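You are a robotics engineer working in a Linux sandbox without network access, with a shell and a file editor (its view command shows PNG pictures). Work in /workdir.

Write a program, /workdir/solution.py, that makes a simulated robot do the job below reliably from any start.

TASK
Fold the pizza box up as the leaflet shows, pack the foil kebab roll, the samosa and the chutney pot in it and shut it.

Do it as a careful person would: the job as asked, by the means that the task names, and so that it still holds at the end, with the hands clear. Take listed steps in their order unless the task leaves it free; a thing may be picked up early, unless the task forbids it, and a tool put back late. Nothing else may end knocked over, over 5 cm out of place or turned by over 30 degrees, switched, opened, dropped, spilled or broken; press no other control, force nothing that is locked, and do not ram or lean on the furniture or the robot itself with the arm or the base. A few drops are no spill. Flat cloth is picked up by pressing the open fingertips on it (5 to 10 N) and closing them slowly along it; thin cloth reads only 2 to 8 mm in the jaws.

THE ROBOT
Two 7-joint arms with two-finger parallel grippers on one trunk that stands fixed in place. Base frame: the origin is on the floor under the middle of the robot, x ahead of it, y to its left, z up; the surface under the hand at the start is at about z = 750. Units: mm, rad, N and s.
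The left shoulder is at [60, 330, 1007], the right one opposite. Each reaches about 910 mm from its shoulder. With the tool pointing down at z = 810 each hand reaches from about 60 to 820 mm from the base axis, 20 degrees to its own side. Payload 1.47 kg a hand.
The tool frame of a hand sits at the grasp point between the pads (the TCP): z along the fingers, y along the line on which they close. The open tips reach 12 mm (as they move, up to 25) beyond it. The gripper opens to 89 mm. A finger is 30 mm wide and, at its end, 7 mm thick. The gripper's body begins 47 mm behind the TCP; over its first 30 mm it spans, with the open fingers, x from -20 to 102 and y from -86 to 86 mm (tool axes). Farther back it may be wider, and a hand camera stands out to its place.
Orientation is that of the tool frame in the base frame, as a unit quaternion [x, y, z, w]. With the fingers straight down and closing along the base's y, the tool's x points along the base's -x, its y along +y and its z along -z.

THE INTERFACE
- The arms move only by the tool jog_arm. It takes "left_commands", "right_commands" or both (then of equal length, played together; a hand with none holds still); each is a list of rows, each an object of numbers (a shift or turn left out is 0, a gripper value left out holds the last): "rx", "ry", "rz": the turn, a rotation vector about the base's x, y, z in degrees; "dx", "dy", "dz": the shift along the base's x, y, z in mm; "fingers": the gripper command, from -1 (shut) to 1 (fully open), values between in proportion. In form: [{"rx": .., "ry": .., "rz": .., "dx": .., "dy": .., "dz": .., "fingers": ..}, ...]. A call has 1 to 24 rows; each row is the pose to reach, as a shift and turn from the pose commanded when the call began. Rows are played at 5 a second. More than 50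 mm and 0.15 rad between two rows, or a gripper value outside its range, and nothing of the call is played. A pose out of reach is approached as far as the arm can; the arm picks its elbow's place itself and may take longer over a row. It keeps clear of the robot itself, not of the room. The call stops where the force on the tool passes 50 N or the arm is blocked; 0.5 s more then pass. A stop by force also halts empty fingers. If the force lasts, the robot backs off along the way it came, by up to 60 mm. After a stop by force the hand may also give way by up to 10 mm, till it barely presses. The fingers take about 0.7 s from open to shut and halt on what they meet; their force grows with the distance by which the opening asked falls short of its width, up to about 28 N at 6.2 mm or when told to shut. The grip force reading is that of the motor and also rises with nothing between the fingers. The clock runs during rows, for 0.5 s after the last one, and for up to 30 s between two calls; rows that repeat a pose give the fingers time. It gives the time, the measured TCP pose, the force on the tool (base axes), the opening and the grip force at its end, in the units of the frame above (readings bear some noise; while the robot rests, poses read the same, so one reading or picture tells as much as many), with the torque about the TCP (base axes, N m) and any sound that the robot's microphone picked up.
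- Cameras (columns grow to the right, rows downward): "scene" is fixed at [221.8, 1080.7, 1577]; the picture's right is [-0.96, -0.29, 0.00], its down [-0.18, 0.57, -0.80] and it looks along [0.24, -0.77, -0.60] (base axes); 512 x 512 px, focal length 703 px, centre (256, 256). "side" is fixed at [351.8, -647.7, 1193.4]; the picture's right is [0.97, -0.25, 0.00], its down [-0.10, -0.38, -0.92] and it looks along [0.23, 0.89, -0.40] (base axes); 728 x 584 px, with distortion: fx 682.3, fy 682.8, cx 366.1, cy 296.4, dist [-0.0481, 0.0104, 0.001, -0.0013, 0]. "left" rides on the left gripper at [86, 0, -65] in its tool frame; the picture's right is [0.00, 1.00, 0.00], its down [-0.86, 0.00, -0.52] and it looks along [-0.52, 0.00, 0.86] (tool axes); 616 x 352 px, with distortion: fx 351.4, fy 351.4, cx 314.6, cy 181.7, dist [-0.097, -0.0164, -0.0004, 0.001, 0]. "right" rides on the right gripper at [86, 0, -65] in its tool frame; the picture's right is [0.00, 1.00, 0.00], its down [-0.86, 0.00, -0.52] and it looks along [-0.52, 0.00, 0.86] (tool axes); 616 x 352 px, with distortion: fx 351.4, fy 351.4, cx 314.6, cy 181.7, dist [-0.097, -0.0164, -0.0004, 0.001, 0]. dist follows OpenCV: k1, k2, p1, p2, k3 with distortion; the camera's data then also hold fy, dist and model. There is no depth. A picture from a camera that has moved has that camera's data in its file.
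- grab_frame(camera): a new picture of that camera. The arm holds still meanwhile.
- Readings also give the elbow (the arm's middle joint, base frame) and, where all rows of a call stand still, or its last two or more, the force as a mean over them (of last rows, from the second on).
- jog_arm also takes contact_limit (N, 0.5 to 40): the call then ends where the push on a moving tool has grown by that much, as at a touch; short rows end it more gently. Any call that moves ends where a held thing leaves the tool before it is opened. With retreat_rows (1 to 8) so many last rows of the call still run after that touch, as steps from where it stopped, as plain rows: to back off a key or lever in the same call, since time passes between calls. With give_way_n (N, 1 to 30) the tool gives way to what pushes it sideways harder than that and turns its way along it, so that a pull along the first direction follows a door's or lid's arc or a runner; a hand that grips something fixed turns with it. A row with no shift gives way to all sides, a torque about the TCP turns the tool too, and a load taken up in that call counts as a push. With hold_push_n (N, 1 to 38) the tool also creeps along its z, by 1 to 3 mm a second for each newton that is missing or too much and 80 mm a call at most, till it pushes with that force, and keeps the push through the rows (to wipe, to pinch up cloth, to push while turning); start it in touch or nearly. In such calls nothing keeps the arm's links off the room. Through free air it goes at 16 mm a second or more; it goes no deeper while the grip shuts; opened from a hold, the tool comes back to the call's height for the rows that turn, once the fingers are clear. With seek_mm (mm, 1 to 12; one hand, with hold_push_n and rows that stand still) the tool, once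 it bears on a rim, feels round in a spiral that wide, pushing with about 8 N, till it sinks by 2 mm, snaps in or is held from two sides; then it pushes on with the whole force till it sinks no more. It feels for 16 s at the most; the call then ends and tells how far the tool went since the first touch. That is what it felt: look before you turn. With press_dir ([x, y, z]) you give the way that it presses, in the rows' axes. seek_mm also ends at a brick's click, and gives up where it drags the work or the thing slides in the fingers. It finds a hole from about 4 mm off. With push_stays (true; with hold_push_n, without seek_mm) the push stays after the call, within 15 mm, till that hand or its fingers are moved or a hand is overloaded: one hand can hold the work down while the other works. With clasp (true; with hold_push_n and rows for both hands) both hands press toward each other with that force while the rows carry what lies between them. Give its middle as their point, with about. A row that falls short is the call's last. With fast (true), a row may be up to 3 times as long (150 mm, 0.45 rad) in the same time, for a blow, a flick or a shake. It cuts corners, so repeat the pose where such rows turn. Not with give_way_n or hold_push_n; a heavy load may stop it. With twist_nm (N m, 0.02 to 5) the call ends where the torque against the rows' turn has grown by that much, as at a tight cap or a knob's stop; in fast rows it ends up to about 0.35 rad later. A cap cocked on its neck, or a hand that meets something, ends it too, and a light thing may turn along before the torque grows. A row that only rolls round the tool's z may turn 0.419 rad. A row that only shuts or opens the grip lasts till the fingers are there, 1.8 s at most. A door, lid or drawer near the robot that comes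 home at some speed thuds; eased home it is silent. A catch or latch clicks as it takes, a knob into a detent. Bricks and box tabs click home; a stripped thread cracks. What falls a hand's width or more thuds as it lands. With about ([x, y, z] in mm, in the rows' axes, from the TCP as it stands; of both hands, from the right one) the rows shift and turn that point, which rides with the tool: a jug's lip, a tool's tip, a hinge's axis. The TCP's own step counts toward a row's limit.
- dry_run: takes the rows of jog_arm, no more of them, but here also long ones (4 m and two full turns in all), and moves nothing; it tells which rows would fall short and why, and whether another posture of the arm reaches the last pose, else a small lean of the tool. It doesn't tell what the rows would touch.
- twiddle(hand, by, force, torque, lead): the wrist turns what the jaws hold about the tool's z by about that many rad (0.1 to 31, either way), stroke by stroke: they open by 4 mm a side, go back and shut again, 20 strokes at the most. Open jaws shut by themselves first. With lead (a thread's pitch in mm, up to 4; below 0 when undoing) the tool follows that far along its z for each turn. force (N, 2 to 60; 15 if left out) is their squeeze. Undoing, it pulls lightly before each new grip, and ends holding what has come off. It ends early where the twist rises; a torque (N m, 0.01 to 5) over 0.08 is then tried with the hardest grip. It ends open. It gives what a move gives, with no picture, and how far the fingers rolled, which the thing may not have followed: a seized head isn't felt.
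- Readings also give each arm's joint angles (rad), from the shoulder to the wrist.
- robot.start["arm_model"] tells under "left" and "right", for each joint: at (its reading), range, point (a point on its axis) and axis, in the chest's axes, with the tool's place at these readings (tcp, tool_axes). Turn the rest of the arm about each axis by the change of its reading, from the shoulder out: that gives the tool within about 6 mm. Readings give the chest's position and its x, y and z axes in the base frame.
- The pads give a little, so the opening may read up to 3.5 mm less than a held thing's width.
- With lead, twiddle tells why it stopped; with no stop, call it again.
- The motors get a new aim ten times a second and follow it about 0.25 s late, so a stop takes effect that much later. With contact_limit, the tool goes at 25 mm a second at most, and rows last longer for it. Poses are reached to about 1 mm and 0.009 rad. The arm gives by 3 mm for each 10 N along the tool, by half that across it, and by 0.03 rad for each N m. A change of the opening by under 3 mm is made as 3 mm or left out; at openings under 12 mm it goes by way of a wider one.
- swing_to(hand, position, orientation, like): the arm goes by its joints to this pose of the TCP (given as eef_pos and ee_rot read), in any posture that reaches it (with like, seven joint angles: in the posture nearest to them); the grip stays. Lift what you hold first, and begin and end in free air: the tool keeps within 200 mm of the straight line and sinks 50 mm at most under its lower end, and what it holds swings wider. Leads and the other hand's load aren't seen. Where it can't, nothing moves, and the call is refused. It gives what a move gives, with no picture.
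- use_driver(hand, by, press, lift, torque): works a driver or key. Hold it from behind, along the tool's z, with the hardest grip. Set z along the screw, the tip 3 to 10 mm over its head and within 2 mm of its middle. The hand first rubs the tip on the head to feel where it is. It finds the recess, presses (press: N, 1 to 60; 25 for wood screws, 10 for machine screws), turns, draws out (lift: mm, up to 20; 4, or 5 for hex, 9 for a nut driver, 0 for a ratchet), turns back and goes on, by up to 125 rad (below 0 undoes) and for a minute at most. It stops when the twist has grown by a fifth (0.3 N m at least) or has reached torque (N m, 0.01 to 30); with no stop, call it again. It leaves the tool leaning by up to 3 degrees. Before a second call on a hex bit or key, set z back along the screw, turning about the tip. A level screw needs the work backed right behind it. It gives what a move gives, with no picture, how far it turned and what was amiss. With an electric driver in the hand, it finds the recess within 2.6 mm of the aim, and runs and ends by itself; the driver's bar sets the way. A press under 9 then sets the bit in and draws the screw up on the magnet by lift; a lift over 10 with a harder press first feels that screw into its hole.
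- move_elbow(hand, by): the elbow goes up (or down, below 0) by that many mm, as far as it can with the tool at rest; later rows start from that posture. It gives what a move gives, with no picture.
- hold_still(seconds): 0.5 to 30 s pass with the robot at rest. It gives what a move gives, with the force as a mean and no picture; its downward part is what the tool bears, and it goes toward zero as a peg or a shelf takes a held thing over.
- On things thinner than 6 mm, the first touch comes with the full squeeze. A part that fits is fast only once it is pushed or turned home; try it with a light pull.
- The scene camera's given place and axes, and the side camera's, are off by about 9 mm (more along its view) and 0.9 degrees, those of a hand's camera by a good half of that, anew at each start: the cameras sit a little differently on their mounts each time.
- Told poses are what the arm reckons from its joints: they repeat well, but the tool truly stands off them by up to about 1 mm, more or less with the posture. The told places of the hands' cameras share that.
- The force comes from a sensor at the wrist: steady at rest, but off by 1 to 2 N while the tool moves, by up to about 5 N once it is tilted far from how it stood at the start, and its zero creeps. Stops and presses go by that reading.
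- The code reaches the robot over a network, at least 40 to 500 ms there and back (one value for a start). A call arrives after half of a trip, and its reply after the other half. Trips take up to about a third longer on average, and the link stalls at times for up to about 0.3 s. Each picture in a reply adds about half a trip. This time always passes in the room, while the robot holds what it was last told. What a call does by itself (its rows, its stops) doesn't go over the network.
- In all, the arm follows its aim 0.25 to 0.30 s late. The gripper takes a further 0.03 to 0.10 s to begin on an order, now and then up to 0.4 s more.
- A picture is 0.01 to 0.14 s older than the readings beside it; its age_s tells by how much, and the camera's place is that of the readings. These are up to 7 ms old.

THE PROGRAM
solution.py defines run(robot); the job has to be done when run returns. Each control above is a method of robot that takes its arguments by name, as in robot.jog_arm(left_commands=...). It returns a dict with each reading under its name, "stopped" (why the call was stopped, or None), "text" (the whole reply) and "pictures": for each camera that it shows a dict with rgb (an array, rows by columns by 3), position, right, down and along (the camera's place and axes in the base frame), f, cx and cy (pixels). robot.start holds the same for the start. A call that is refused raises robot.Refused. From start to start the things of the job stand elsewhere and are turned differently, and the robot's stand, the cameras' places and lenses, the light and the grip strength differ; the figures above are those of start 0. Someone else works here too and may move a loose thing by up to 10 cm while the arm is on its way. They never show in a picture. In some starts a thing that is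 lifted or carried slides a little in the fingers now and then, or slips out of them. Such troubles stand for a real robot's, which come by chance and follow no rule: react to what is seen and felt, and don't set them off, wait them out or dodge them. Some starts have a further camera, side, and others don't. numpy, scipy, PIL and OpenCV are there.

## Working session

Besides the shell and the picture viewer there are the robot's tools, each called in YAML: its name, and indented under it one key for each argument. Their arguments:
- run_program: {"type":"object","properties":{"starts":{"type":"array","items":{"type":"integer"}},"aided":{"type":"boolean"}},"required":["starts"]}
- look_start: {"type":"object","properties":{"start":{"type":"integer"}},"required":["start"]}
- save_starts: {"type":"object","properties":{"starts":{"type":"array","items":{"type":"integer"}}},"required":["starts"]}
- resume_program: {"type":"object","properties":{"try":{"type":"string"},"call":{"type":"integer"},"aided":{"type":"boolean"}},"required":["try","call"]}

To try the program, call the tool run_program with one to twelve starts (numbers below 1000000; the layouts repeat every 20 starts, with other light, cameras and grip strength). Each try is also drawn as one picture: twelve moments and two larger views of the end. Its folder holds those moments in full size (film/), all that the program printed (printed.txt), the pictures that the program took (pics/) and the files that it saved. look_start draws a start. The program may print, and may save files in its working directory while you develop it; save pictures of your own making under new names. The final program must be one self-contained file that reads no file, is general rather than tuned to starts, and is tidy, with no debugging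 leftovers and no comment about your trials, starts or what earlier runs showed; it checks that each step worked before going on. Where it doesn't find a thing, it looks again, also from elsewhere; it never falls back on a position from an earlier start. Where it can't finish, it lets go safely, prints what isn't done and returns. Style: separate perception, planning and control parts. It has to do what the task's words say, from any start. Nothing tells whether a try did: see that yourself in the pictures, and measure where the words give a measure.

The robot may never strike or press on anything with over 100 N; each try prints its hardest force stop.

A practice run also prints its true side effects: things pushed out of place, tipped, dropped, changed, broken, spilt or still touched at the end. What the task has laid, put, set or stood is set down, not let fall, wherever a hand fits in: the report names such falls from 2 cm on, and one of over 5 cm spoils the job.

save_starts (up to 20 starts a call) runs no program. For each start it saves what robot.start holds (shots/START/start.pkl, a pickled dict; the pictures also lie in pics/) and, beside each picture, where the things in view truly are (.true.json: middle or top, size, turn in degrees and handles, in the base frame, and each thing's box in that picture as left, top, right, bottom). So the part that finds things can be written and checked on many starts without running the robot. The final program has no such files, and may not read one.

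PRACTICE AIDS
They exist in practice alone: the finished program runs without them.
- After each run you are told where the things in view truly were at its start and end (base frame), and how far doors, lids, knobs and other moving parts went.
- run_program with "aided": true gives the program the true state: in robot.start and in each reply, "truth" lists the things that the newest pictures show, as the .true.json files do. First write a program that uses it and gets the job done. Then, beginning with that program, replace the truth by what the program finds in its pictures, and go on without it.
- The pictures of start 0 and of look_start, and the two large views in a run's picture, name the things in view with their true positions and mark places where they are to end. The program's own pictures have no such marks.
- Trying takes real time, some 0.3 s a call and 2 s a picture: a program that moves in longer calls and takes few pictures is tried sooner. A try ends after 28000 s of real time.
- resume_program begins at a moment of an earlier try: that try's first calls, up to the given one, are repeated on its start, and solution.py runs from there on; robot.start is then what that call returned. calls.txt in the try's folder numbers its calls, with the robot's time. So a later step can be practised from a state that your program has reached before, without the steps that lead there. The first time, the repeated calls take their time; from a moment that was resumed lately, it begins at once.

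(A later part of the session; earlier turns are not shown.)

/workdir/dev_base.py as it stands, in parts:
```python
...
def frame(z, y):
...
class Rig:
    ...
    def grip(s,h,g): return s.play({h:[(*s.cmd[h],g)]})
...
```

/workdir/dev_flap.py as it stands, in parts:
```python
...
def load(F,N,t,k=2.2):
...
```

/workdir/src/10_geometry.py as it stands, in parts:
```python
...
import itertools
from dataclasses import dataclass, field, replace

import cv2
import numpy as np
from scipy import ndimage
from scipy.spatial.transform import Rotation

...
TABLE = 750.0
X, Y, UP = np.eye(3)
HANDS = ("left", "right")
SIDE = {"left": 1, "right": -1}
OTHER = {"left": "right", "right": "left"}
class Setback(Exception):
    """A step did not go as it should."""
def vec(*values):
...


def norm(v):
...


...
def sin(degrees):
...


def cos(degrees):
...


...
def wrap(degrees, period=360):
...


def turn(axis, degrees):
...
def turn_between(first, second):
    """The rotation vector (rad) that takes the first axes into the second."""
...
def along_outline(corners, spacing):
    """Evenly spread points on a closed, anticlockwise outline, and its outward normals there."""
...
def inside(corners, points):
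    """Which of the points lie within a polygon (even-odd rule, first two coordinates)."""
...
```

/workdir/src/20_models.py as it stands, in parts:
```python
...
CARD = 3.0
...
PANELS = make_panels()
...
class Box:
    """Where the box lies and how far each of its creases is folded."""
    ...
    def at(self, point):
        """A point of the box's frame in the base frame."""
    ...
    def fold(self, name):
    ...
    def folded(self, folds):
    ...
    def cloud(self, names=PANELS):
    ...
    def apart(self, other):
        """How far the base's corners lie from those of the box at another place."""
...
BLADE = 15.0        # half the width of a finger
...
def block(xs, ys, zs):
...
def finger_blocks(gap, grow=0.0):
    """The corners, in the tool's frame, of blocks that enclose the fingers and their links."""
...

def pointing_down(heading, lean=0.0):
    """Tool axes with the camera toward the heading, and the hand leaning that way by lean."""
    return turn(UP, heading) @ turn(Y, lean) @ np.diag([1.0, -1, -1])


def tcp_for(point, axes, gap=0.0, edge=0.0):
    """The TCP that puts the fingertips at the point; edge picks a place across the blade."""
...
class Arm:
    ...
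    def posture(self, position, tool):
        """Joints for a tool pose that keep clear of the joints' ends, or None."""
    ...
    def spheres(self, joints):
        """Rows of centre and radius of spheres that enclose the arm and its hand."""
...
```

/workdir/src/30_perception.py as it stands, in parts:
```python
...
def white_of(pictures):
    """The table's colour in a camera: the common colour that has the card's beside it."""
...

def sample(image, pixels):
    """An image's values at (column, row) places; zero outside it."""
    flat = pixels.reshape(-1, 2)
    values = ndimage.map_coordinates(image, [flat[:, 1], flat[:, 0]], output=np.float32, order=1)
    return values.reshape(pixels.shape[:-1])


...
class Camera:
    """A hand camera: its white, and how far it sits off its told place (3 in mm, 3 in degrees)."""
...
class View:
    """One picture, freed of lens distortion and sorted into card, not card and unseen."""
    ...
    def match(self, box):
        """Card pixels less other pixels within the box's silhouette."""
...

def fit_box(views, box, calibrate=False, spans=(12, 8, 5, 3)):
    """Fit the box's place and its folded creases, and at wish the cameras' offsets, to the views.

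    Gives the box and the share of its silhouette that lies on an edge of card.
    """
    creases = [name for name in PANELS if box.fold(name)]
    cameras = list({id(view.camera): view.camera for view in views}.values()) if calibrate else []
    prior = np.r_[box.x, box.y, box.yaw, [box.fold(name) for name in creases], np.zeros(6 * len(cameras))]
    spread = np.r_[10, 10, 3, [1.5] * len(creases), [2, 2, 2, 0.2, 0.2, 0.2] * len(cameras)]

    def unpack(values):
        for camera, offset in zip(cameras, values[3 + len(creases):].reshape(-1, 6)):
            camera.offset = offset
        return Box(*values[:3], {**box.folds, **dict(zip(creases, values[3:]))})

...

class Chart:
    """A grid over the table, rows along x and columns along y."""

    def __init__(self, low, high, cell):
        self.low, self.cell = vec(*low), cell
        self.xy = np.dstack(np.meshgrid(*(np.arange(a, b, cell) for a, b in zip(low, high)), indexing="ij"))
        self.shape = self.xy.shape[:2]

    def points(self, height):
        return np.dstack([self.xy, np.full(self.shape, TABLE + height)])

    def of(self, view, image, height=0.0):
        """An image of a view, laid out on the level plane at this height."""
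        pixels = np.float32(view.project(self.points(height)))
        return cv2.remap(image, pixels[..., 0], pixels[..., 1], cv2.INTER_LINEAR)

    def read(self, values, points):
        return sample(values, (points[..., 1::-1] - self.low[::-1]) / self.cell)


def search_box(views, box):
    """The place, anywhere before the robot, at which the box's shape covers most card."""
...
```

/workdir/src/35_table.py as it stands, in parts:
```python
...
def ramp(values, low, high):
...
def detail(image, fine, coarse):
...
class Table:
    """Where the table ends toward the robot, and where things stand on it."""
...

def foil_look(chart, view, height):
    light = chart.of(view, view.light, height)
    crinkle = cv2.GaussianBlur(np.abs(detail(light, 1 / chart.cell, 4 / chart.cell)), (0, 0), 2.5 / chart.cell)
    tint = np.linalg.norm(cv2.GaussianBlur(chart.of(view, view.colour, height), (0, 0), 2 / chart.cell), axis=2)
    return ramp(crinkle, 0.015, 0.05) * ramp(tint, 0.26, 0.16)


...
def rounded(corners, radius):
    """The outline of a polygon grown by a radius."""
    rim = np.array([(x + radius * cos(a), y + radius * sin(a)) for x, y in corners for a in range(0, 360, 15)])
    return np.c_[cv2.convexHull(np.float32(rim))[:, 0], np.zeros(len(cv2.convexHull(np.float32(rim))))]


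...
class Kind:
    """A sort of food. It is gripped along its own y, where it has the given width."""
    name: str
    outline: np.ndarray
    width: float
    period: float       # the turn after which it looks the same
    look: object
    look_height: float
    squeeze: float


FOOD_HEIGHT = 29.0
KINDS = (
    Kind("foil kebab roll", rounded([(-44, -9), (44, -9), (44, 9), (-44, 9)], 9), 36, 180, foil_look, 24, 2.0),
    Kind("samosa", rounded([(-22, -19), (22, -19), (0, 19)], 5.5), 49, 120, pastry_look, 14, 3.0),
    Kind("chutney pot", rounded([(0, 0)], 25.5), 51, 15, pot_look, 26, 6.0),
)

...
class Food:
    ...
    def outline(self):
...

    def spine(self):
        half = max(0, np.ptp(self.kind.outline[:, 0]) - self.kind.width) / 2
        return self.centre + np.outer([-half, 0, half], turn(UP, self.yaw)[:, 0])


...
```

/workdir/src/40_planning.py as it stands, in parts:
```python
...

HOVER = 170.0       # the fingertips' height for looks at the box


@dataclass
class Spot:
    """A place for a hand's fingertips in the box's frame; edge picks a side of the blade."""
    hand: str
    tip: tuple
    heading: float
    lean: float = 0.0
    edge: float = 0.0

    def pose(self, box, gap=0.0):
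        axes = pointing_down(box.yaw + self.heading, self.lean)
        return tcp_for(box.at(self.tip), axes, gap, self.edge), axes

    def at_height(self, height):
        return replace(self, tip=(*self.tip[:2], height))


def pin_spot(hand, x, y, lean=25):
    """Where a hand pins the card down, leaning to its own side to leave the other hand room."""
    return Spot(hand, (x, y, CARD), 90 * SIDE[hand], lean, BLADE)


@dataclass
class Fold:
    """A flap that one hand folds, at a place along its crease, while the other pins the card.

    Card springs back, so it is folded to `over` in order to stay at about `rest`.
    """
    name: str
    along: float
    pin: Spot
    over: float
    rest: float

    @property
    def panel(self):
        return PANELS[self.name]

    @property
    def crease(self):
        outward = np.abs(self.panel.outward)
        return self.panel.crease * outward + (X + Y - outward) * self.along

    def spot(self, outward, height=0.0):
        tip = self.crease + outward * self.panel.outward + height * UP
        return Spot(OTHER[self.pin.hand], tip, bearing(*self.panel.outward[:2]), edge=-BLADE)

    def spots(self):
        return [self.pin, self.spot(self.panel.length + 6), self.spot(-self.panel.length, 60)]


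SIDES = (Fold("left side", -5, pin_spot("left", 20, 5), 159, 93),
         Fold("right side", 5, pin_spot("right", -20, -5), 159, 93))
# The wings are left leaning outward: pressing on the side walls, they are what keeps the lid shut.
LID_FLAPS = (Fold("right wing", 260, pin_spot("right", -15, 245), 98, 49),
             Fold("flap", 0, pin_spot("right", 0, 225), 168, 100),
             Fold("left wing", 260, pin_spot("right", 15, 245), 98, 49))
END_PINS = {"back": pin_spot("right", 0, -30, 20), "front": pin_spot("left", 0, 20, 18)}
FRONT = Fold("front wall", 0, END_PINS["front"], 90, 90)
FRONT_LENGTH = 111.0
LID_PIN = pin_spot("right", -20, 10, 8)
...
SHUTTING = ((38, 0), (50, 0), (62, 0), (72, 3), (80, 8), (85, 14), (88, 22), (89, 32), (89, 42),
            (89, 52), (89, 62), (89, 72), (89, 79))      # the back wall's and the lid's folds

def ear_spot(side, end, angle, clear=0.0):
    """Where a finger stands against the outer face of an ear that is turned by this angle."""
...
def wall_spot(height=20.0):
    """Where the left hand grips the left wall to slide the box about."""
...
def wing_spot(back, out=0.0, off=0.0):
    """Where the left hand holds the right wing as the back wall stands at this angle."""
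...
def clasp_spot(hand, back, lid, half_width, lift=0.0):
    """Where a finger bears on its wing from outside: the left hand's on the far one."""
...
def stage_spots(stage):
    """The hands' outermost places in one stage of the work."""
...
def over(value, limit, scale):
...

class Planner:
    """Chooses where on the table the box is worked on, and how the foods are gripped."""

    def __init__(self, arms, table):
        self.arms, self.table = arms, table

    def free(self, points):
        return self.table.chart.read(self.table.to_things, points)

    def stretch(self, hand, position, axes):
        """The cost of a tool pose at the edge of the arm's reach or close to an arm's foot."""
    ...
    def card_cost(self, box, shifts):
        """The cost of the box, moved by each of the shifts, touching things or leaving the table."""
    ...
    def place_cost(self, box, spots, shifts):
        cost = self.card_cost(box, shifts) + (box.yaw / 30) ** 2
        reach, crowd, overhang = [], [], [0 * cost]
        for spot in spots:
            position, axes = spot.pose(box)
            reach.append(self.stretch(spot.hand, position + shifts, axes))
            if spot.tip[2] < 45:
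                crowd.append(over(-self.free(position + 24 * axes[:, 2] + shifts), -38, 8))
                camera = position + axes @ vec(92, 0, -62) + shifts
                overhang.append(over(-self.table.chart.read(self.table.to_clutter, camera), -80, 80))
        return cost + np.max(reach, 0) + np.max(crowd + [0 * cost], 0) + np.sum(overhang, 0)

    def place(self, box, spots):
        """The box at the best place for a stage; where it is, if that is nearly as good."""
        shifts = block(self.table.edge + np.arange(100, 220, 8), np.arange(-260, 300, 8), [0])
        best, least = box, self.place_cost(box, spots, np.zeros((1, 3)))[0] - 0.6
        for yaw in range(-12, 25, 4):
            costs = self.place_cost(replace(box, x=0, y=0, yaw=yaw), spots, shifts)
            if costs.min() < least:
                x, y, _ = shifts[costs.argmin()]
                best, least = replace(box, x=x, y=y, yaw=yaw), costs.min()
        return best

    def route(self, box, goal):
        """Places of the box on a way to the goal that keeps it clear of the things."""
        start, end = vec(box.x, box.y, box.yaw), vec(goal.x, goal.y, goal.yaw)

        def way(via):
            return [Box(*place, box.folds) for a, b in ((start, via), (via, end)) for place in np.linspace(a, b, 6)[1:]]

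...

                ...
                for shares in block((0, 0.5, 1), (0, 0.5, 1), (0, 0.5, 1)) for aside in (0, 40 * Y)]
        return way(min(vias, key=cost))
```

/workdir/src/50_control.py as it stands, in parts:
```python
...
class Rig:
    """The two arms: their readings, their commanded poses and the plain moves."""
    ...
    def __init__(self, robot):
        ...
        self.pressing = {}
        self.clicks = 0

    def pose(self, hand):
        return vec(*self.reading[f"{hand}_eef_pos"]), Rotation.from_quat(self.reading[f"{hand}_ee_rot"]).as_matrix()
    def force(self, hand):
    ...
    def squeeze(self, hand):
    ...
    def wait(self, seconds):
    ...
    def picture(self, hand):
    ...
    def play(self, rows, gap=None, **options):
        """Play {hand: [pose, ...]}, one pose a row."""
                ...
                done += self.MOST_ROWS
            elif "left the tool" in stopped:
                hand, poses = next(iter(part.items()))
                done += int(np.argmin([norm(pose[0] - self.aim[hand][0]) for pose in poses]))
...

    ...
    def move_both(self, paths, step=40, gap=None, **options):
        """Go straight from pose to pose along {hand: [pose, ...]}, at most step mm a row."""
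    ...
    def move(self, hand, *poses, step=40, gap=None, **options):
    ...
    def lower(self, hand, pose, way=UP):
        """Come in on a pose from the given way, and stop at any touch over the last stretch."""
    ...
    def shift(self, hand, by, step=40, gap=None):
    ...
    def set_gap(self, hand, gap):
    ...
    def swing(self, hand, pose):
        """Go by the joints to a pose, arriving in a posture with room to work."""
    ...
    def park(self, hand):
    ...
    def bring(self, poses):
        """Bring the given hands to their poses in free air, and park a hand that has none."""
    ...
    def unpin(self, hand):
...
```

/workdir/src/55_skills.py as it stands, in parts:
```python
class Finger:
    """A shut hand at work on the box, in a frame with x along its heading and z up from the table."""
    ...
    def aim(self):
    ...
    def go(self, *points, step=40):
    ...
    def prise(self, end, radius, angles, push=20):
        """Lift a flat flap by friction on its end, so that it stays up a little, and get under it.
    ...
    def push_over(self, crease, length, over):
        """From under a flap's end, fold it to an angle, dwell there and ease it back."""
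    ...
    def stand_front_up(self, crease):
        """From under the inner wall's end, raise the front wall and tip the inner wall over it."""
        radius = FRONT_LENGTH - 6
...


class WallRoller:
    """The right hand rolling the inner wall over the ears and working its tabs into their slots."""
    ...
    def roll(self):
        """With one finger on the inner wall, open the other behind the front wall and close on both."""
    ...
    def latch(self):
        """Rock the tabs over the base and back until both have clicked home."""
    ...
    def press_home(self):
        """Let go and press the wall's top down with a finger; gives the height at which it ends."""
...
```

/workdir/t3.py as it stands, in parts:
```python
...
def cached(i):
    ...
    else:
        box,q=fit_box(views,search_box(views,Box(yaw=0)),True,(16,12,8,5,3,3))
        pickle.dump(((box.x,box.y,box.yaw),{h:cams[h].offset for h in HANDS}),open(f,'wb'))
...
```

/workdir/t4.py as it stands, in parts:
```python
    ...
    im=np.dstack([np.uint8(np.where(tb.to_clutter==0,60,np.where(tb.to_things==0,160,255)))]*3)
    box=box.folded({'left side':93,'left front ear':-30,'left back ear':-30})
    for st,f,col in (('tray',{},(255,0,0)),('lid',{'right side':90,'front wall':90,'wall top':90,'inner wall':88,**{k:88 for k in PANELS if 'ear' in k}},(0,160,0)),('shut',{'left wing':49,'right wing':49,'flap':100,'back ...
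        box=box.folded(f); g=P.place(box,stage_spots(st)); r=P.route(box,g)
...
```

View /workdir/v/a.png

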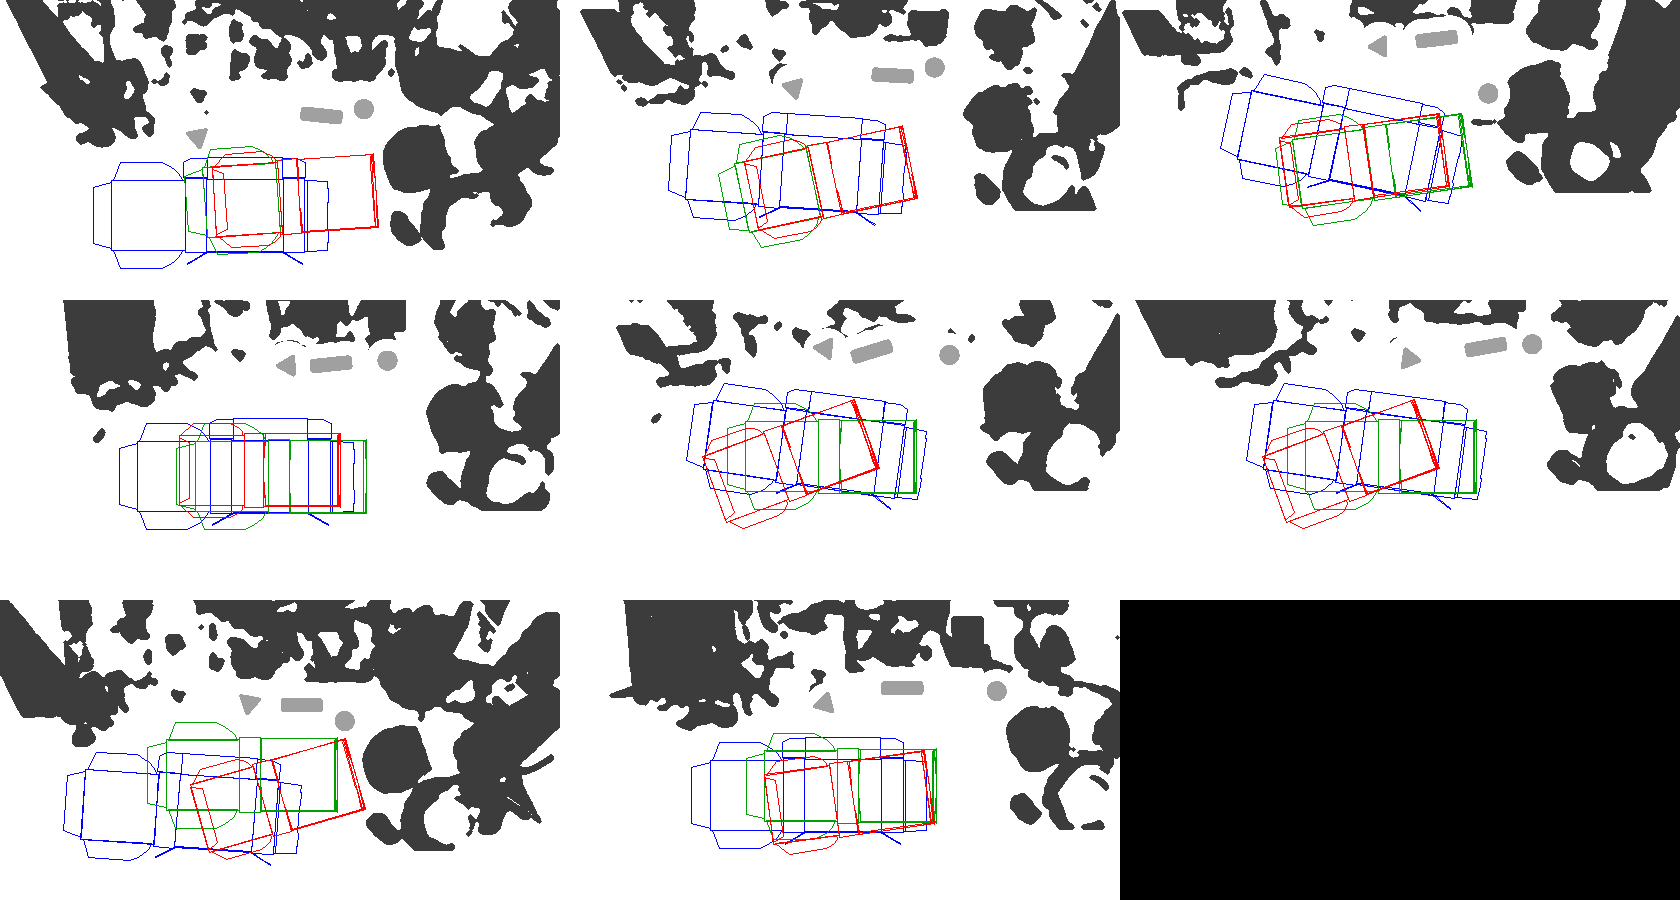

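```bash
cd /workdir && python3 - <<'E'
def sub(p,*pairs):
    s=open(p).read()
    for a,b in pairs:
        assert s.count(a)==1,(p,a,s.count(a)); s=s.replace(a,b)
    open(p,'w').write(s)
open('ed.py','w').write('''def sub(p,*pairs):
    p='/workdir/src/'+[f for f in __import__('os').listdir('/workdir/src') if f.startswith(str(p))][0]
    s=open(p).read()
    for a,b in pairs:
        assert s.count(a)==1,(p,a,s.count(a)); s=s.replace(a,b)
    open(p,'w').write(s)
''')
sub('src/10_geometry.py',('from dataclasses import dataclass, field, replace\n','from dataclasses import dataclass, field, replace\nfrom functools import partial\n'),
 ('from scipy.spatial.transform','from scipy.spatial import cKDTree\nfrom scipy.spatial.transform'))
sub('src/20_models.py',('''def pointing_down(''','''def hand_points(gap):
    """Points on the fingers, the gripper's body and the camera, in the tool's frame."""
    fingers = [block(*(np.linspace(low, high, 3) for low, high in zip(corners.min(0), corners.max(0))))
               for corners in finger_blocks(gap)]
    body = block(np.linspace(-35, 35, 4), np.linspace(-50, 50, 6), (-47, -80))
    camera = block((55, 75, 92, 110), (-21, 0, 21), (-62, -90))
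    return np.vstack([*fingers, body, camera])


def pointing_down('''))
sub('src/30_perception.py',('''def sample(image, pixels):
    """An image's values at (column, row) places; zero outside it."""''','''def sample(image, pixels, outside="constant"):
    """An image's values at (column, row) places."""'''),
 ('output=np.float32, order=1)','output=np.float32, order=1, mode=outside)'),
 ('self.low[::-1]) / self.cell)','self.low[::-1]) / self.cell, "nearest")'),
 ('''def fit_box(views, box, calibrate=False, spans=(12, 8, 5, 3)):
    """Fit the box's place and its folded creases,''','''def fit_box(views, box, creases=(), calibrate=False, spans=(12, 8, 5, 3)):
    """Fit the box's place and the named creases,'''),
 ('''    creases = [name for name in PANELS if box.fold(name)]
''',''),
 ('''class Chart:''','''def read_fold(views, box, name):
    """The crease's angle that suits the views best; among like ones, the nearest to the box's own."""
    angles = box.fold(name) + np.arange(-150, 60, 6)
    angles = angles[angles > (-70 if "ear" in name else -4)]
    matches = np.array([sum(view.match(box.folded({name: angle})) for view in views) for angle in angles])
    return float(angles[np.argmax(matches - 6 * np.abs(angles - box.fold(name)))])


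class Chart:'''))
sub('src/35_table.py',('''def foil_look(chart, view, height):
    light = chart.of(view, view.light, height)
    crinkle = cv2.GaussianBlur(np.abs(detail(light, 1 / chart.cell, 4 / chart.cell)), (0, 0), 2.5 / chart.cell)
    tint = np.linalg.norm(cv2.GaussianBlur(chart.of(view, view.colour, height), (0, 0), 2 / chart.cell), axis=2)
    return ramp(crinkle, 0.015, 0.05) * ramp(tint, 0.26, 0.16)
''','''def foil_look(chart, view, height):
    light = chart.of(view, view.light, height)
    crinkle = cv2.GaussianBlur(np.abs(detail(light, 1 / chart.cell, 4 / chart.cell)), (0, 0), 2.5 / chart.cell)
    tint = np.linalg.norm(cv2.GaussianBlur(chart.of(view, view.colour, height), (0, 0), 2 / chart.cell), axis=2)
    return ramp(crinkle, 0.015, 0.05) * ramp(tint, 0.26, 0.16)
'''),
 ('''    squeeze: float
''','''    squeeze: float
    berth: tuple        # its place in the box
'''),
 ('''    Kind("foil kebab roll", rounded([(-44, -9), (44, -9), (44, 9), (-44, 9)], 9), 36, 180, foil_look, 24, 2.0),
    Kind("samosa", rounded([(-22, -19), (22, -19), (0, 19)], 5.5), 49, 120, pastry_look, 14, 3.0),
    Kind("chutney pot", rounded([(0, 0)], 25.5), 51, 15, pot_look, 26, 6.0),
''','''    Kind("foil kebab roll", rounded(block((-44, 44), (-9, 9), [0]), 9), 36, 180, foil_look, 24, 3.0, (38, 20)),
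    Kind("samosa", rounded(block((-22, 22), [-12.7], [0]).tolist() + [(0, 25.4, 0)], 5.5), 49, 120,
         pastry_look, 14, 3.0, (-35, 45)),
    Kind("chutney pot", rounded([(0, 0, 0)], 25.5), 51, 15, pot_look, 26, 5.0, (-35, -25)),
'''),
 ('''    rim = np.array([(x + radius * cos(a), y + radius * sin(a)) for x, y in corners for a in range(0, 360, 15)])
    return np.c_[cv2.convexHull(np.float32(rim))[:, 0], np.zeros(len(cv2.convexHull(np.float32(rim))))]
''','''    rim = np.array([corner + radius * vec(cos(a), sin(a), 0) for corner in corners for a in range(0, 360, 15)])
    return rim[cv2.convexHull(np.float32(rim[:, :2]), returnPoints=False)[:, 0]]
'''),
 ('''    def spine(self):''','''    def cloud(self):
        rim = along_outline(self.outline(), 6)[0]
        return np.vstack([rim, (rim + self.centre) / 2]) + UP * FOOD_HEIGHT

    def spine(self):'''))
sub('src/40_planning.py',('for yaw in range(-12, 25, 4):','for yaw in range(0, 25, 4):'),
 ('''        cost = self.card_cost(box, shifts) + (box.yaw / 30) ** 2
''','''        cost = self.card_cost(box, shifts) + (box.yaw / 30) ** 2 + over(box.x + shifts[:, 0], self.table.edge + 110, 50)
'''),
 ('''    Card springs back, so it is folded to `over` in order to stay at about `rest`.
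    """
    name: str
    along: float
    pin: Spot
''','''    The pin pushes toward the flap by `brace` of its force. Card springs back, so the flap is
    folded to `over` in order to stay at about `rest`.
    """
    name: str
    along: float
    pin: Spot
    brace: float
'''),
 ('5), 159, 93),\n         Fold("right side", 5, pin_spot("right", -20, -5), 159, 93))','5), 0.15, 159, 93),\n         Fold("right side", 5, pin_spot("right", -20, -5), 0.15, 159, 93))'),
 ('-15, 245), 98','-15, 245), 0.28, 98'),('0, 225), 168','0, 225), 0.28, 168'),('"right", 15, 245), 98','"right", 15, 245), 0.28, 98'),
 ('END_PINS["front"], 90, 90)','END_PINS["front"], 0, 90, 90)'),
 ('''class Planner:''','''@dataclass
class Grip:
    """A hand's hold on a food: the point on the table under the grip, and the tool's axes."""
    hand: str
    point: np.ndarray
    axes: np.ndarray

    def pose(self, gap, lift=0.0, back=0.0):
        """The pose with the lower finger just over the table, lifted, and drawn back along the fingers."""
        low = 3.5 + np.abs(self.axes[2, :2]) @ (BLADE, gap / 2 + 7)
        middle = self.point + UP * (FOOD_HEIGHT / 2 + lift)
        tip = middle + self.axes[:, 2] * ((low - FOOD_HEIGHT / 2) / self.axes[2, 2] - back)
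        return tcp_for(tip, self.axes, gap), self.axes


def solid(points):
    """A search tree of the points and of all that lies under them."""
    layers = [points[points[:, 2] - drop > TABLE + 8] - drop * UP for drop in range(0, 240, 8)]
    return cKDTree(np.unique(np.round(np.vstack(layers) / 4), axis=0) * 4)


class Planner:'''),
 ('''        return way(min(vias, key=cost))
''','''        return way(min(vias, key=cost))

    def grip_cost(self, grip, gap, obstacles):
        position, axes = grip.pose(gap)
        points = position + hand_points(gap) @ axes.T
        clearance = obstacles.query(points, distance_upper_bound=20)[0].min()
        clutter = self.table.chart.read(self.table.to_clutter, points).min()
        return (self.stretch(grip.hand, position, axes) / 3 + over(-clearance, -12, 4) + over(-clutter, -25, 20)
                + (axes[2, 1] / 0.22) ** 2 + (axes[2, 0] / 0.6) ** 2)

    def grips(self, food, hands):
        """The ways to grip a food, with the hand upright or leaning toward the robot."""
        kind = food.kind
        for hand, heading in itertools.product(hands, food.yaw + np.arange(0, 360, kind.grip_step)):
            across = turn(UP, heading)[:, 1] * np.sign(cos(heading) * 0.5 + 0.5 if kind.period != 120 else 1)
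            point = food.centre + kind.middle(food.yaw, heading)
            yield Grip(hand, point, pointing_down(heading))
            for lean, way in itertools.product(range(4, 33, 4), (X, food.centre - self.arms[hand].shoulder)):
                yield Grip(hand, point, turn(np.cross(way, UP), lean) @ pointing_down(heading))

    def transfer(self, food, box, others):
        """The grip with which to take a food, and the one in which that sets it down in the box."""
        kind = food.kind
        obstacles = solid(np.vstack([box.cloud(), *(other.cloud() for other in others)]))
        takes = sorted(((self.grip_cost(grip, kind.width + 20, obstacles), grip) for grip in self.grips(food, HANDS)),
                       key=lambda pair: pair[0])
        turns = wrap(box.yaw + 90 - food.yaw + np.arange(0, 360, 180 if kind.period == 180 else 30))
        best, least = None, 30
        for cost, take in takes[:60]:
            arm = self.arms[take.hand]
            joints = arm.posture(*take.pose(kind.width)) if cost < least else None
            if joints is None or arm.posture(*take.pose(kind.width, back=FOOD_HOVER)) is None:
                continue
            for angle in turns[np.abs(turns) <= 120]:
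                spin = turn(UP, angle)
                put = Grip(take.hand, box.at((*kind.berth, CARD)) + spin @ (take.point - food.centre), spin @ take.axes)
                total = cost + self.grip_cost(put, kind.width + 12, obstacles) + (angle / 180) ** 2
                ends = arm.posture(*put.pose(kind.width)) if total < least else None
                if ends is not None and abs(ends[6] - joints[6]) < 2.8:
                    best, least = (take, put), total
        if best is None:
            raise Setback(f"there is no way to grip the {kind.name}")
        return best
'''),
 ('''            across = turn(UP, heading)[:, 1] * np.sign(cos(heading) * 0.5 + 0.5 if kind.period != 120 else 1)
            point = food.centre + kind.middle(food.yaw, heading)
''','''            across = turn(UP, heading)[:, 1]
            spread = (food.outline() - food.centre) @ across
            point = food.centre + across * (spread.min() + spread.max()) / 2
'''),
 ('''        kind = food.kind
        for hand, heading in itertools.product(hands, food.yaw + np.arange(0, 360, kind.grip_step)):''',
  '''        for hand, heading in itertools.product(HANDS, food.yaw + np.arange(0, 360, food.kind.grip_step)):'''),
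 ('def grips(self, food, hands):','def grips(self, food):'),('self.grips(food, HANDS)','self.grips(food)'),
 ("HOVER = 170.0       # the fingertips' height for looks at the box\n","HOVER, FOOD_HOVER = 170.0, 150.0      # the fingertips' heights for looks at the box and at a food\n"))
sub('src/35_table.py',('''    look: object
''','''    grip_step: float    # the turn between two ways to grip it
    look: object
'''),('36, 180, foil_look','36, 180, 180, foil_look'),('49, 120,\n','49, 120, 60,\n'),('51, 15, pot_look','51, 15, 30, pot_look'))
sub('src/50_control.py',('''            elif "left the tool" in stopped:
''','''            elif "left the tool" in stopped and not self.laden:
'''),('        self.clicks = 0\n','        self.clicks = 0\n        self.laden = False\n'))
E
cat > src/52_watch.py <<'E'


class Watch:
    """What is known of the box, the foods and the table, and the looks that keep it up to date."""

    # For the left and the right hand: the TCP's x, y and z, the heading and the lean.
    LOOKOUTS = (((310, 230, 1120, 160, 0), (310, -190, 1120, -160, 0)),
                ((640, 200, 1090, 0, -25), (640, -110, 1090, 0, -25)),
                ((520, 330, 1090, 90, 0), (520, -230, 1090, -90, 0)))
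    FOOD_AREA = (300, -420), (900, 520)
    SURE, LIKE = 0.62, 0.35     # the least share of outline on edges, and the least score of a food

    def __init__(self, rig):
        self.rig = rig
        self.cameras = {}
        self.box = Box()
        self.loose = []         # the creases whose angles are read from the pictures
        self.foods = {}
        self.table = None

    def shot(self, hand, picture=None):
        other = OTHER[hand]
        arm = self.rig.arms[other].spheres(self.rig.joints(other))
        return hand, picture or self.rig.picture(hand), self.rig.gap(hand), arm

    def view(self, hand, picture, gap, other_arm):
        return View(picture, self.cameras[hand], gap, other_arm)

    def views(self, *hands):
        return [self.view(*self.shot(hand)) for hand in hands]

    def look_round(self):
        shots = []
        for hand in HANDS:
            self.rig.rise(hand, self.rig.CLEAR)
        self.rig.play({hand: [self.rig.aim[hand]] for hand in HANDS}, 0)
        for pair in self.LOOKOUTS:
            for hand, (*position, heading, lean) in zip(HANDS, pair):
                self.rig.swing(hand, (vec(*position), pointing_down(heading, lean)))
            shots += [self.shot(hand) for hand in HANDS]
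        return shots

    def survey(self):
        """Find the flat blank, trim the cameras on it, and chart the foods and the table."""
        shots = [self.shot(hand) for hand in HANDS] + self.look_round()
        self.cameras = {hand: Camera(white_of([shot[1] for shot in shots if shot[0] == hand])) for hand in HANDS}
        views = [self.view(*shot) for shot in shots]
        self.box, sureness = fit_box(views, search_box(views, Box()), calibrate=True, spans=(16, 12, 8, 5, 3, 3))
        if sureness < 0.75:
            raise Setback("the blank was not found")
        self.chart(views)

    def chart(self, views):
        found = [find_food(kind, views, *self.FOOD_AREA, 2.5) for kind in KINDS]
        self.foods.update({food.kind.name: food for food in found if food.score > self.LIKE})
        self.table = Table(views, self.box, list(self.foods.values()))

    def find_again(self):
        """Look from all round for the box and the foods."""
        views = [self.view(*shot) for shot in self.look_round()]
        self.follow(views, doubt=self.loose)
        self.chart(views)

    def follow(self, views, doubt=()):
        """Fit the box to new views, reading afresh the creases in doubt; gives how far it has moved."""
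        box, sureness = fit_box(views, self.box, self.loose)
        if sureness < self.SURE:
            other = fit_box(views, search_box(views, self.box), self.loose)
            box, sureness = max((box, sureness), other, key=lambda fit: sum(view.match(fit[0]) for view in views))
        if doubt:
            for name in doubt:
                box = box.folded({name: read_fold(views, box, name)})
            box, sureness = fit_box(views, box, self.loose)
        if sureness < self.SURE - 0.15:
            raise Setback("the box was not made out")
        moved, self.box = box.apart(self.box), box
        return moved

    def expect(self, folds):
        self.box = self.box.folded(folds)
        self.loose += [name for name in folds if name not in self.loose]

    def lock(self, folds):
        self.box = self.box.folded(folds)
        self.loose = [name for name in self.loose if name not in folds]

    def spot_food(self, kind, hand, near, radius):
        """The food, if the hand's camera shows it within the radius of a point."""
        food = find_food(kind, self.views(hand), near[:2] - radius, near[:2] + radius, 1.5)
        return food if food.score > self.LIKE else None
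E
cat > src/60_job.py <<'E'


# ======================================================================================
# The job
# ======================================================================================

class Job:
    """The leaflet's steps, the packing and the shutting. A step that fails is tried anew."""

    TRIES = 4

    def __init__(self, robot):
        self.rig = Rig(robot)
        self.watch = Watch(self.rig)
        self.packed = []

    @property
    def box(self):
        return self.watch.box

    @property
    def planner(self):
        return Planner(self.rig.arms, self.watch.table)

    def steps(self):
        return [("find the blank and the foods", self.watch.survey),
                ("fold the left side up", partial(self.fold_flap, SIDES[0], None)),
                ("fold the right side up", partial(self.fold_flap, SIDES[1], "tray")),
                *((f"fold the {end} ears in", partial(self.fold_ears, end)) for end in END_PINS),
                ("stand the front wall up and roll it over", self.roll_front),
                *((f"fold the lid's {fold.name} up", partial(self.fold_flap, fold, "lid")) for fold in LID_FLAPS),
                ("raise the lid", self.raise_lid),
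                *((f"pack the {kind.name}", partial(self.pack, kind)) for kind in KINDS),
                ("shut the lid", self.shut_lid)]

    def carry_out(self):
        steps = self.steps()
        while steps and self.attempt(*steps[0]):
            steps.pop(0)
        self.withdraw()
        print("Not done: " + "; ".join(title for title, _ in steps) if steps else "The box is packed and shut.")

    def attempt(self, title, step):
        for count in range(self.TRIES):
            try:
                if count and self.watch.table:
                    self.withdraw()
                    self.watch.find_again()
                step()
                return True
            except Setback as setback:
                print(f"Setback in the step '{title}': {setback}")
        return False

    def withdraw(self):
        """Let go of whatever is held or pressed, and take both hands clear."""
        self.rig.laden = False
        for hand in HANDS:
            for action in (self.rig.unpin, self.rig.let_go, partial(self.rig.rise, height=self.rig.CLEAR)):
                with suppress(Setback):
                    action(hand)
        for hand in (*HANDS, "left"):
            with suppress(Setback):
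                self.rig.park(hand)

    def settle_box(self, stage):
        """Slide the box by its left wall to where the stage can be worked."""
        rig, hand = self.rig, wall_spot().hand
        for _ in range(3):
            goal = self.planner.place(self.box, stage_spots(stage))
            if goal is self.box:
                return
            rig.bring({hand: wall_spot(HOVER).pose(self.box)})
            self.watch.follow(self.watch.views(hand))
            rig.set_gap(hand, 36)
            rig.lower(hand, wall_spot().pose(self.box))
            rig.grip_card(hand)
            rig.move(hand, *(wall_spot().pose(place) for place in self.planner.route(self.box, goal)), step=15)
            self.watch.box = replace(goal, folds=self.box.folds)
            rig.set_gap(hand, 30)
            rig.move(hand, wall_spot(HOVER).pose(self.box))
            rig.set_gap(hand, 0)
            self.watch.follow(self.watch.views(hand))
            if self.box.apart(goal) < 12:
                return
        raise Setback("the box would not go to its place")

    def pin_down(self, pin, force, lookout, brace=(0, 0, 0)):
        """Pin the card with one hand, and take a look at it with the other."""
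        rig = self.rig
        rig.bring({spot.hand: spot.at_height(HOVER).pose(self.box) for spot in (lookout, pin)})
        if self.watch.follow(self.watch.views(lookout.hand)) > 40:
            raise Setback("the box has been moved")
        rig.lower(pin.hand, pin.at_height(CARD + 3).pose(self.box))
        rig.pin(pin.hand, force, self.box.axes @ brace)
        if self.watch.follow(self.watch.views(lookout.hand)) > 15:
            raise Setback("the box has been moved")

    def fold_flap(self, fold, stage):
        if self.box.fold(fold.name) > fold.rest - 14:
            return
        if stage:
            self.settle_box(stage)
        length = fold.panel.length
        lookout = fold.spot(length + 6, HOVER)
        self.pin_down(fold.pin, 32, lookout, fold.brace * fold.panel.outward)
        finger = Finger(self.rig, self.box, fold.spot(0))
        finger.lower((length + 6, 0, 6))
        ears = [name for name, panel in PANELS.items() if panel.parent == fold.name]
        self.watch.expect({fold.name: self.box.fold(fold.name)})
        if self.box.fold(fold.name) < 12:
            crease = finger.prise(length, length, (11, 22, 33))
        else:
            crease = np.zeros(3)
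            finger.go((length + 6, 0, 1.5), (length - 4, 0, 1.5), step=4)
        finger.push_over(crease, length, fold.over)
        self.watch.expect({fold.name: fold.rest, **dict.fromkeys(ears, -35)})
        self.rig.shift(finger.hand, 40 * UP)
        self.rig.move(finger.hand, lookout.pose(self.box))
        self.rig.unpin(fold.pin.hand)
        self.watch.follow(self.watch.views(finger.hand), doubt=[fold.name, *ears])
        if self.box.fold(fold.name) < fold.rest - 14:
            raise Setback(f"the {fold.name} did not stay up")

    def fold_ears(self, end):
        rig, pin = self.rig, END_PINS[end]
        sides = [side for side in ("right", "left") if self.box.fold(f"{side} {end} ear") < 70]
        if not sides:
            return
        self.settle_box("tray")
        lookouts = [ear_spot(side, end, 0).at_height(HOVER) for side in sides]
        self.pin_down(pin, 16, lookouts[0])
        for side, lookout in zip(sides, lookouts):
            name, hand = f"{side} {end} ear", lookout.hand
            if lookout is not lookouts[0]:
                rig.move(hand, lookout.pose(self.box))
                self.watch.follow(self.watch.views(hand))

            def poses(*angles, clear=0):
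                return [ear_spot(side, end, angle, clear).pose(self.box) for angle in angles]

            first = min(self.box.fold(name), 0) - 18
            rig.lower(hand, *poses(first, clear=8))
            rig.move(hand, *poses(*np.linspace(first, 158, 15)), step=14)
            rig.wait(2.5)
            rig.move(hand, *poses(140, 120, 105), step=8)
            rig.move(hand, *poses(90, 72), step=3)
            rig.rise(hand, TABLE + 110)
            rig.move(hand, lookout.pose(self.box))
            self.watch.expect({name: 86})
            self.watch.follow(self.watch.views(hand), doubt=[name])
            if self.box.fold(name) < 70:
                raise Setback(f"the {name} did not stay in")
        rig.unpin(pin.hand)

    def roll_front(self):
        rig = self.rig
        self.settle_box("tray")
        self.pin_down(FRONT.pin, 28, FRONT.spot(FRONT_LENGTH + 6))
        finger = Finger(rig, self.box, FRONT.spot(0))
        finger.lower((FRONT_LENGTH + 6, 0, 6))
        self.watch.expect({name: self.box.fold(name) for name in ("front wall", "wall top", "inner wall")})
        finger.stand_front_up(finger.prise(FRONT_LENGTH, 57.5, (10, 20, 30, 37, 43)))
        roller = WallRoller(rig, self.box, finger.zero)
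        roller.roll()
        roller.latch()
        height = roller.press_home()
        rig.move(finger.hand, FRONT.spot(40, HOVER).pose(self.box))
        rig.unpin(FRONT.pin.hand)
        tray = {name: 90 for name in PANELS if name.endswith(("side", "ear", "front wall", "wall top", "inner wall"))}
        self.watch.expect({name: 90 for name in tray if "wall" in name})
        self.watch.follow(self.watch.views(finger.hand), doubt=["front wall", "wall top"])
        if self.box.fold("front wall") < 80 or not 50 < height < 60:
            raise Setback("the inner wall's tabs did not take")
        self.watch.lock({**tray, "left back ear": 86, "right back ear": 86})

    def raise_lid(self):
        """Break the back wall's crease in by swinging the lid up by a wing."""
        rig, hand = self.rig, wing_spot(0).hand
        if self.box.fold("back wall") > 15:
            return
        self.settle_box("lid")
        self.pin_down(LID_PIN, 20, wing_spot(0, 16, 55))

        def poses(*angles, out=0, off=0):
            return [wing_spot(angle, out, off).pose(self.box) for angle in angles]

        rig.move(hand, *poses(0, out=16, off=55), gap=55)
        rig.move(hand, *poses(0, out=16), step=15, contact_limit=7)
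        rig.move(hand, *poses(0), step=4, gap=20)
        rig.grip_card(hand)
        self.watch.expect({"back wall": 26, "lid": -1})
        rig.move(hand, *poses(*np.linspace(4, 76, 17)), step=14)
        rig.wait(2.5)
        rig.move(hand, *poses(*range(70, 29, -5)), step=12)
        rig.set_gap(hand, 14)
        rig.move(hand, *poses(30, out=16), step=4, gap=55)
        rig.move(hand, *poses(30, out=16, off=55), step=15)
        rig.unpin(LID_PIN.hand)
        rig.rise(hand, TABLE + 280, gap=0)
        self.watch.follow(self.watch.views(hand), doubt=["back wall"])
        if self.box.fold("back wall") < 15:
            raise Setback("the lid did not stay up")

    def pack(self, kind):
        rig, watch = self.rig, self.watch
        if not self.packed:
            self.settle_box("shut")
        if kind.name not in watch.foods:
            raise Setback(f"the {kind.name} was not found")
        take, put = self.close_in(kind)
        handler = FoodHandler(rig, take.hand, kind)
        handler.pick(take)
        handler.set_down(take, put)
        food = watch.spot_food(kind, put.hand, put.point, 45)
        if food is None:
            raise Setback(f"the {kind.name} is not in the box")
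        watch.foods[kind.name] = food
        self.packed.append(kind)

    def close_in(self, kind):
        """Bring an open hand over a food, looking from afar and then from near, and plan its transfer."""
        rig, watch = self.rig, self.watch
        others = [food for food in watch.foods.values() if food.kind is not kind]
        gap = kind.width + 20
        take, put = self.planner.transfer(watch.foods[kind.name], self.box, others)
        low = False
        for _ in range(8):
            if low:
                rig.move(take.hand, take.pose(gap, back=55), gap=gap)
            else:
                rig.bring({take.hand: take.pose(gap, lift=FOOD_HOVER - 55, back=55)})
            food = watch.spot_food(kind, take.hand, take.point, 25 if low else 125)
            if food is None and not low:
                break
            if food is None:
                low = False
                continue
            watch.foods[kind.name] = food
            before = take
            take, put = self.planner.transfer(food, self.box, others, like=take)
            steady = take.hand == before.hand and norm(turn_between(take.axes, before.axes)) < 0.3
            if low and steady and norm(take.point - before.point) < 8:
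                return take, put
            low = steady and norm(take.point - before.point) < 40
        raise Setback(f"the {kind.name} was lost from sight")

    def shut_lid(self):
        rig = self.rig
        if self.box.fold("lid") < 60:
            self.settle_box("shut")
            self.swing_lid_over()
        lookout = Spot("left", (0, -45, HOVER + 40), 0)
        rig.bring({lookout.hand: lookout.pose(self.box)})
        self.watch.follow(self.watch.views(lookout.hand), doubt=["lid"])
        if self.box.fold("lid") < 60:
            raise Setback("the lid sprang open")
        finger = Finger(rig, self.box, lookout.at_height(0))
        finger.go((0, 0, 130))
        finger.zero = rig.force(finger.hand)
        for height in (110, 95, 85, 75, 68, 62, 58, 55, 53, 51):
            finger.go((0, 0, height), step=6)
            if finger.force[2] > 10:
                break
        rig.wait(2.5)
        finger.go((0, 0, 65), step=3)
        rig.move(finger.hand, Spot("left", (110, 0, HOVER), 0).pose(self.box))
        self.watch.expect({"lid": 90})
        self.watch.follow(self.watch.views(finger.hand), doubt=["lid"])
        if self.box.fold("lid") < 86:
            raise Setback("the lid does not stay shut")

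    def swing_lid_over(self):
        """Clasp the wings upright between two fingers and carry the lid over until they are inside."""
        rig = self.rig

        def paths(*places):
            return {hand: [clasp_spot(hand, *place).pose(self.box) for place in places] for hand in HANDS}

        def start():
            return self.box.fold("back wall"), self.box.fold("lid")

        rig.bring({hand: poses[0] for hand, poses in paths((*start(), 128, 140)).items()})
        if self.watch.follow(self.watch.views(*HANDS)) > 40:
            raise Setback("the box has been moved")
        rig.move_both(paths((*start(), 128, 60), (*start(), 128)), 15, contact_limit=7)
        zero = {hand: rig.force(hand) for hand in HANDS}
        rig.move_both(paths((*start(), 100)), 8)
        rig.move_both(paths((*start(), 85.5)), 4)
        for folds in SHUTTING:
            if any((rig.force(hand) - zero[hand]) @ self.box.axes[:, 0] * SIDE[hand] < 1 for hand in HANDS):
                raise Setback("a wing slipped from the fingers")
            rig.move_both(paths((*folds, 85.5)), 15)
        self.watch.lock({"back wall": 90, "left wing": 88, "right wing": 88, "flap": 100})
        self.watch.expect({"lid": 74})
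        rig.move_both(paths((*SHUTTING[-1], 96)), 3)
        rig.move_both(paths((*SHUTTING[-1], 105, 40)))


def run(robot):
    Job(robot).carry_out()
E
cat >> src/55_skills.py <<'E'


class FoodHandler:
    """One hand taking a food up with a light squeeze and setting it down."""

    def __init__(self, rig, hand, kind):
        self.rig, self.hand, self.kind = rig, hand, kind
        self.gap = kind.width

    def check_hold(self):
        if self.rig.squeeze(self.hand) < 0.8:
            raise Setback(f"the {self.kind.name} is not in the fingers")

    def pick(self, take):
        rig, hand, width = self.rig, self.hand, self.kind.width
        rig.move(hand, take.pose(width + 20, back=55), gap=width + 20)
        rig.move(hand, take.pose(width + 20), step=6, contact_limit=4)
        rig.move(hand, take.pose(width + 6), gap=width + 6)
        # The jaws make no step under 3 mm, so each finer one starts from a little wider.
        for self.gap in width + 1 - 1.1 * np.arange(10):
            rig.set_gap(hand, self.gap + 4.5)
            rig.set_gap(hand, self.gap)
            if rig.squeeze(hand) > self.kind.squeeze:
                break
        self.check_hold()
        rig.laden = True

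    def set_down(self, take, put):
        rig, hand, width = self.rig, self.hand, self.kind.width + 6
        rig.move(hand, take.pose(width, back=15), take.pose(width, lift=75, back=15), step=15)
        self.check_hold()
        rig.move(hand, put.pose(width, lift=90), step=25)
        rig.move(hand, put.pose(width, lift=14), step=12, contact_limit=4)
        self.check_hold()
        rig.laden = False
        zero = rig.force(hand)
        for lift in np.arange(11.5, -2, -2.5):
            rig.move(hand, put.pose(width, lift=lift))
            if (rig.force(hand) - zero)[2] > 1.8:
                break
        rig.set_gap(hand, width + 6)
        rig.move(hand, put.pose(width, lift=lift, back=40), step=12)
        rig.move(hand, put.pose(width, lift=FOOD_HOVER - 55, back=55))
        rig.set_gap(hand, 0)
E
python3 - <<'E'
import sys; sys.path.insert(0,'/workdir')
from ed import sub
sub(10,('import itertools\n','import itertools\nfrom contextlib import suppress\n'))
sub(40,('def transfer(self, food, box, others):','def transfer(self, food, box, others, like=None):'),
('''        takes = sorted(((self.grip_cost(grip, kind.width + 20, obstacles), grip) for grip in self.grips(food)),
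                       key=lambda pair: pair[0])
''','''
        def take_cost(grip):
            changed = like is not None and (grip.hand != like.hand or norm(turn_between(grip.axes, like.axes)) > 0.28)
            return self.grip_cost(grip, kind.width + 20, obstacles) + 2 * changed

        takes = sorted(((take_cost(grip), grip) for grip in self.grips(food)), key=lambda pair: pair[0])
'''))
sub(50,('''    def rise(self''','''    def grip_card(self, hand):
        self.set_gap(hand, 0)
        if not 1.2 < self.gap(hand) < 6:
            raise Setback("the card is not in the fingers")

    def let_go(self, hand):
        if self.gap(hand) > 1.2:
            self.set_gap(hand, self.gap(hand) + 14)

    def rise(self'''),
('''        for hand in HANDS:
            self.rise(hand, self.CLEAR)
        for hand in HANDS:
            if hand not in poses''','''        for hand in HANDS:
            self.rise(hand, self.CLEAR)
        if max(map(self.gap, HANDS)) > 1:
            self.play({hand: [self.aim[hand]] for hand in HANDS}, 0)
        for hand in HANDS:
            if hand not in poses'''))
E
cat > dev_tail.py <<'E'


# ---- development tail: logging against the truth ----
import pickle, time, traceback, zlib, base64
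np.set_printoptions(precision=1, suppress=True, linewidth=200)
DEV = dict(calls=0, truth={}, shots=[], step='', log=open('log.txt', 'w'))
SHORT = {'left side': 'ls', 'right side': 'rs', 'left front ear': 'lfe', 'right front ear': 'rfe', 'left back ear': 'lbe', 'right back ear': 'rbe',
         'front wall': 'fw', 'wall top': 'wt', 'inner wall': 'iw', 'back wall': 'bw', 'lid': 'l', 'flap': 'lf', 'left wing': 'llw', 'right wing': 'rlw'}
def tname(n): return 'pizza box ' + {'flap': 'lid flap', 'left wing': 'left lid wing', 'right wing': 'right lid wing'}.get(n, n)
def log(*a): print(*a, file=DEV['log'], flush=True)
def tfolds(): return {n: DEV['truth'][tname(n)].get('now') for n in SHORT if tname(n) in DEV['truth']}
def tstate():
    b = DEV['truth'].get('pizza box', {})
    return f"[{b.get('centre')} {b.get('yaw')} " + ' '.join(f"{SHORT[n]}={v:.0f}" for n, v in tfolds().items() if v is not None and abs(v) > .5) + ']'
_call = Rig.call
def call(self, control, **a):
    DEV['calls'] += 1
    try: r = _call(self, control, **a)
    except Setback as e:
        log('  #', DEV['calls'], 'REFUSED', str(e)[:200]); raise
    t = r.get('truth')
    if t: DEV['truth'].update({x['name']: x for x in (t['things'] if isinstance(t, dict) else t)})
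    if control != 'grab_frame':
        hs = [h for h in HANDS if h + '_commands' in a or a.get('hand') == h]
        extra = [l for l in r['text'].split('\n') if not l.startswith(('left_', 'right_', 'chest', 't:', 'left joints', 'right joints'))]
        log('  #', DEV['calls'], round(r['t'], 1), control[:4], *[f"{h[0]} {vec(*r[h+'_eef_pos'])} F{vec(*r[h+'_ft_force'])} g{r[h+'_finger_gap']}/{r[h+'_gripper_force']}" for h in hs], tstate(), *[e[:150] for e in extra])
    return r
Rig.call = call
_shot = Watch.shot
def shot(self, hand, picture=None):
    s = _shot(self, hand, picture); pic = {**s[1], 'rgb': cv2.imencode('.webp', s[1]['rgb'], [cv2.IMWRITE_WEBP_QUALITY, 101])[1]}
    DEV['shots'].append(dict(n=DEV['calls'], step=DEV['step'], shot=(s[0], pic, *s[2:]), box=(self.box.x, self.box.y, self.box.yaw, dict(self.box.folds)), loose=list(self.loose), truth=dict(DEV['truth'])))
    return s
Watch.shot = shot
_fit = fit_box
def fit_box(views, box, *a, **k):
    b, q = _fit(views, box, *a, **k); t = DEV['truth'].get('pizza box'); tf = tfolds()
    err = f"err {b.x-t['centre'][0]:.1f} {b.y-t['centre'][1]:.1f} {b.yaw-t['yaw']:.1f}" if t else f'{b.x:.1f} {b.y:.1f} {b.yaw:.1f}'
    log(f"FIT {len(DEV['shots'])-1} q={q:.2f} {err}", *[f"{SHORT[n]}={b.fold(n):.0f}/{tf.get(n)}" for n in (a[0] if a else ())])
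    return b, q
_food = find_food
def find_food(kind, views, *a):
    f = _food(kind, views, *a); t = DEV['truth'].get(kind.name)
    log(f"FOOD {len(DEV['shots'])-1} {kind.name} s={f.score:.2f} {f.centre[:2]} {f.yaw:.0f}", t and (t['centre'], t['yaw'], t['tilt']))
    if t and OPT.get('true_food'):
        yaw = t['yaw'] + 90 * (kind.name == 'samosa')
        return Food(kind, vec(*t['centre'][:2], TABLE) - (kind.name == 'samosa') * 6.3 * turn(UP, yaw)[:, 1], yaw)
    return f
def state(job):
    w = job.watch; t = w.table
    return dict(cams={h: (c.white, c.offset) for h, c in w.cameras.items()}, box=(w.box.x, w.box.y, w.box.yaw, w.box.folds), loose=w.loose,
                foods={n: (f.centre, f.yaw) for n, f in w.foods.items()}, packed=[k.name for k in job.packed], aim=job.rig.aim,
                table=t and (t.edge, np.uint8(t.to_clutter == 0), np.uint8(t.to_things == 0)), arm=DEV['arm'], calls=DEV['calls'])
def restore(job, s):
    w = job.watch; K = {k.name: k for k in KINDS}
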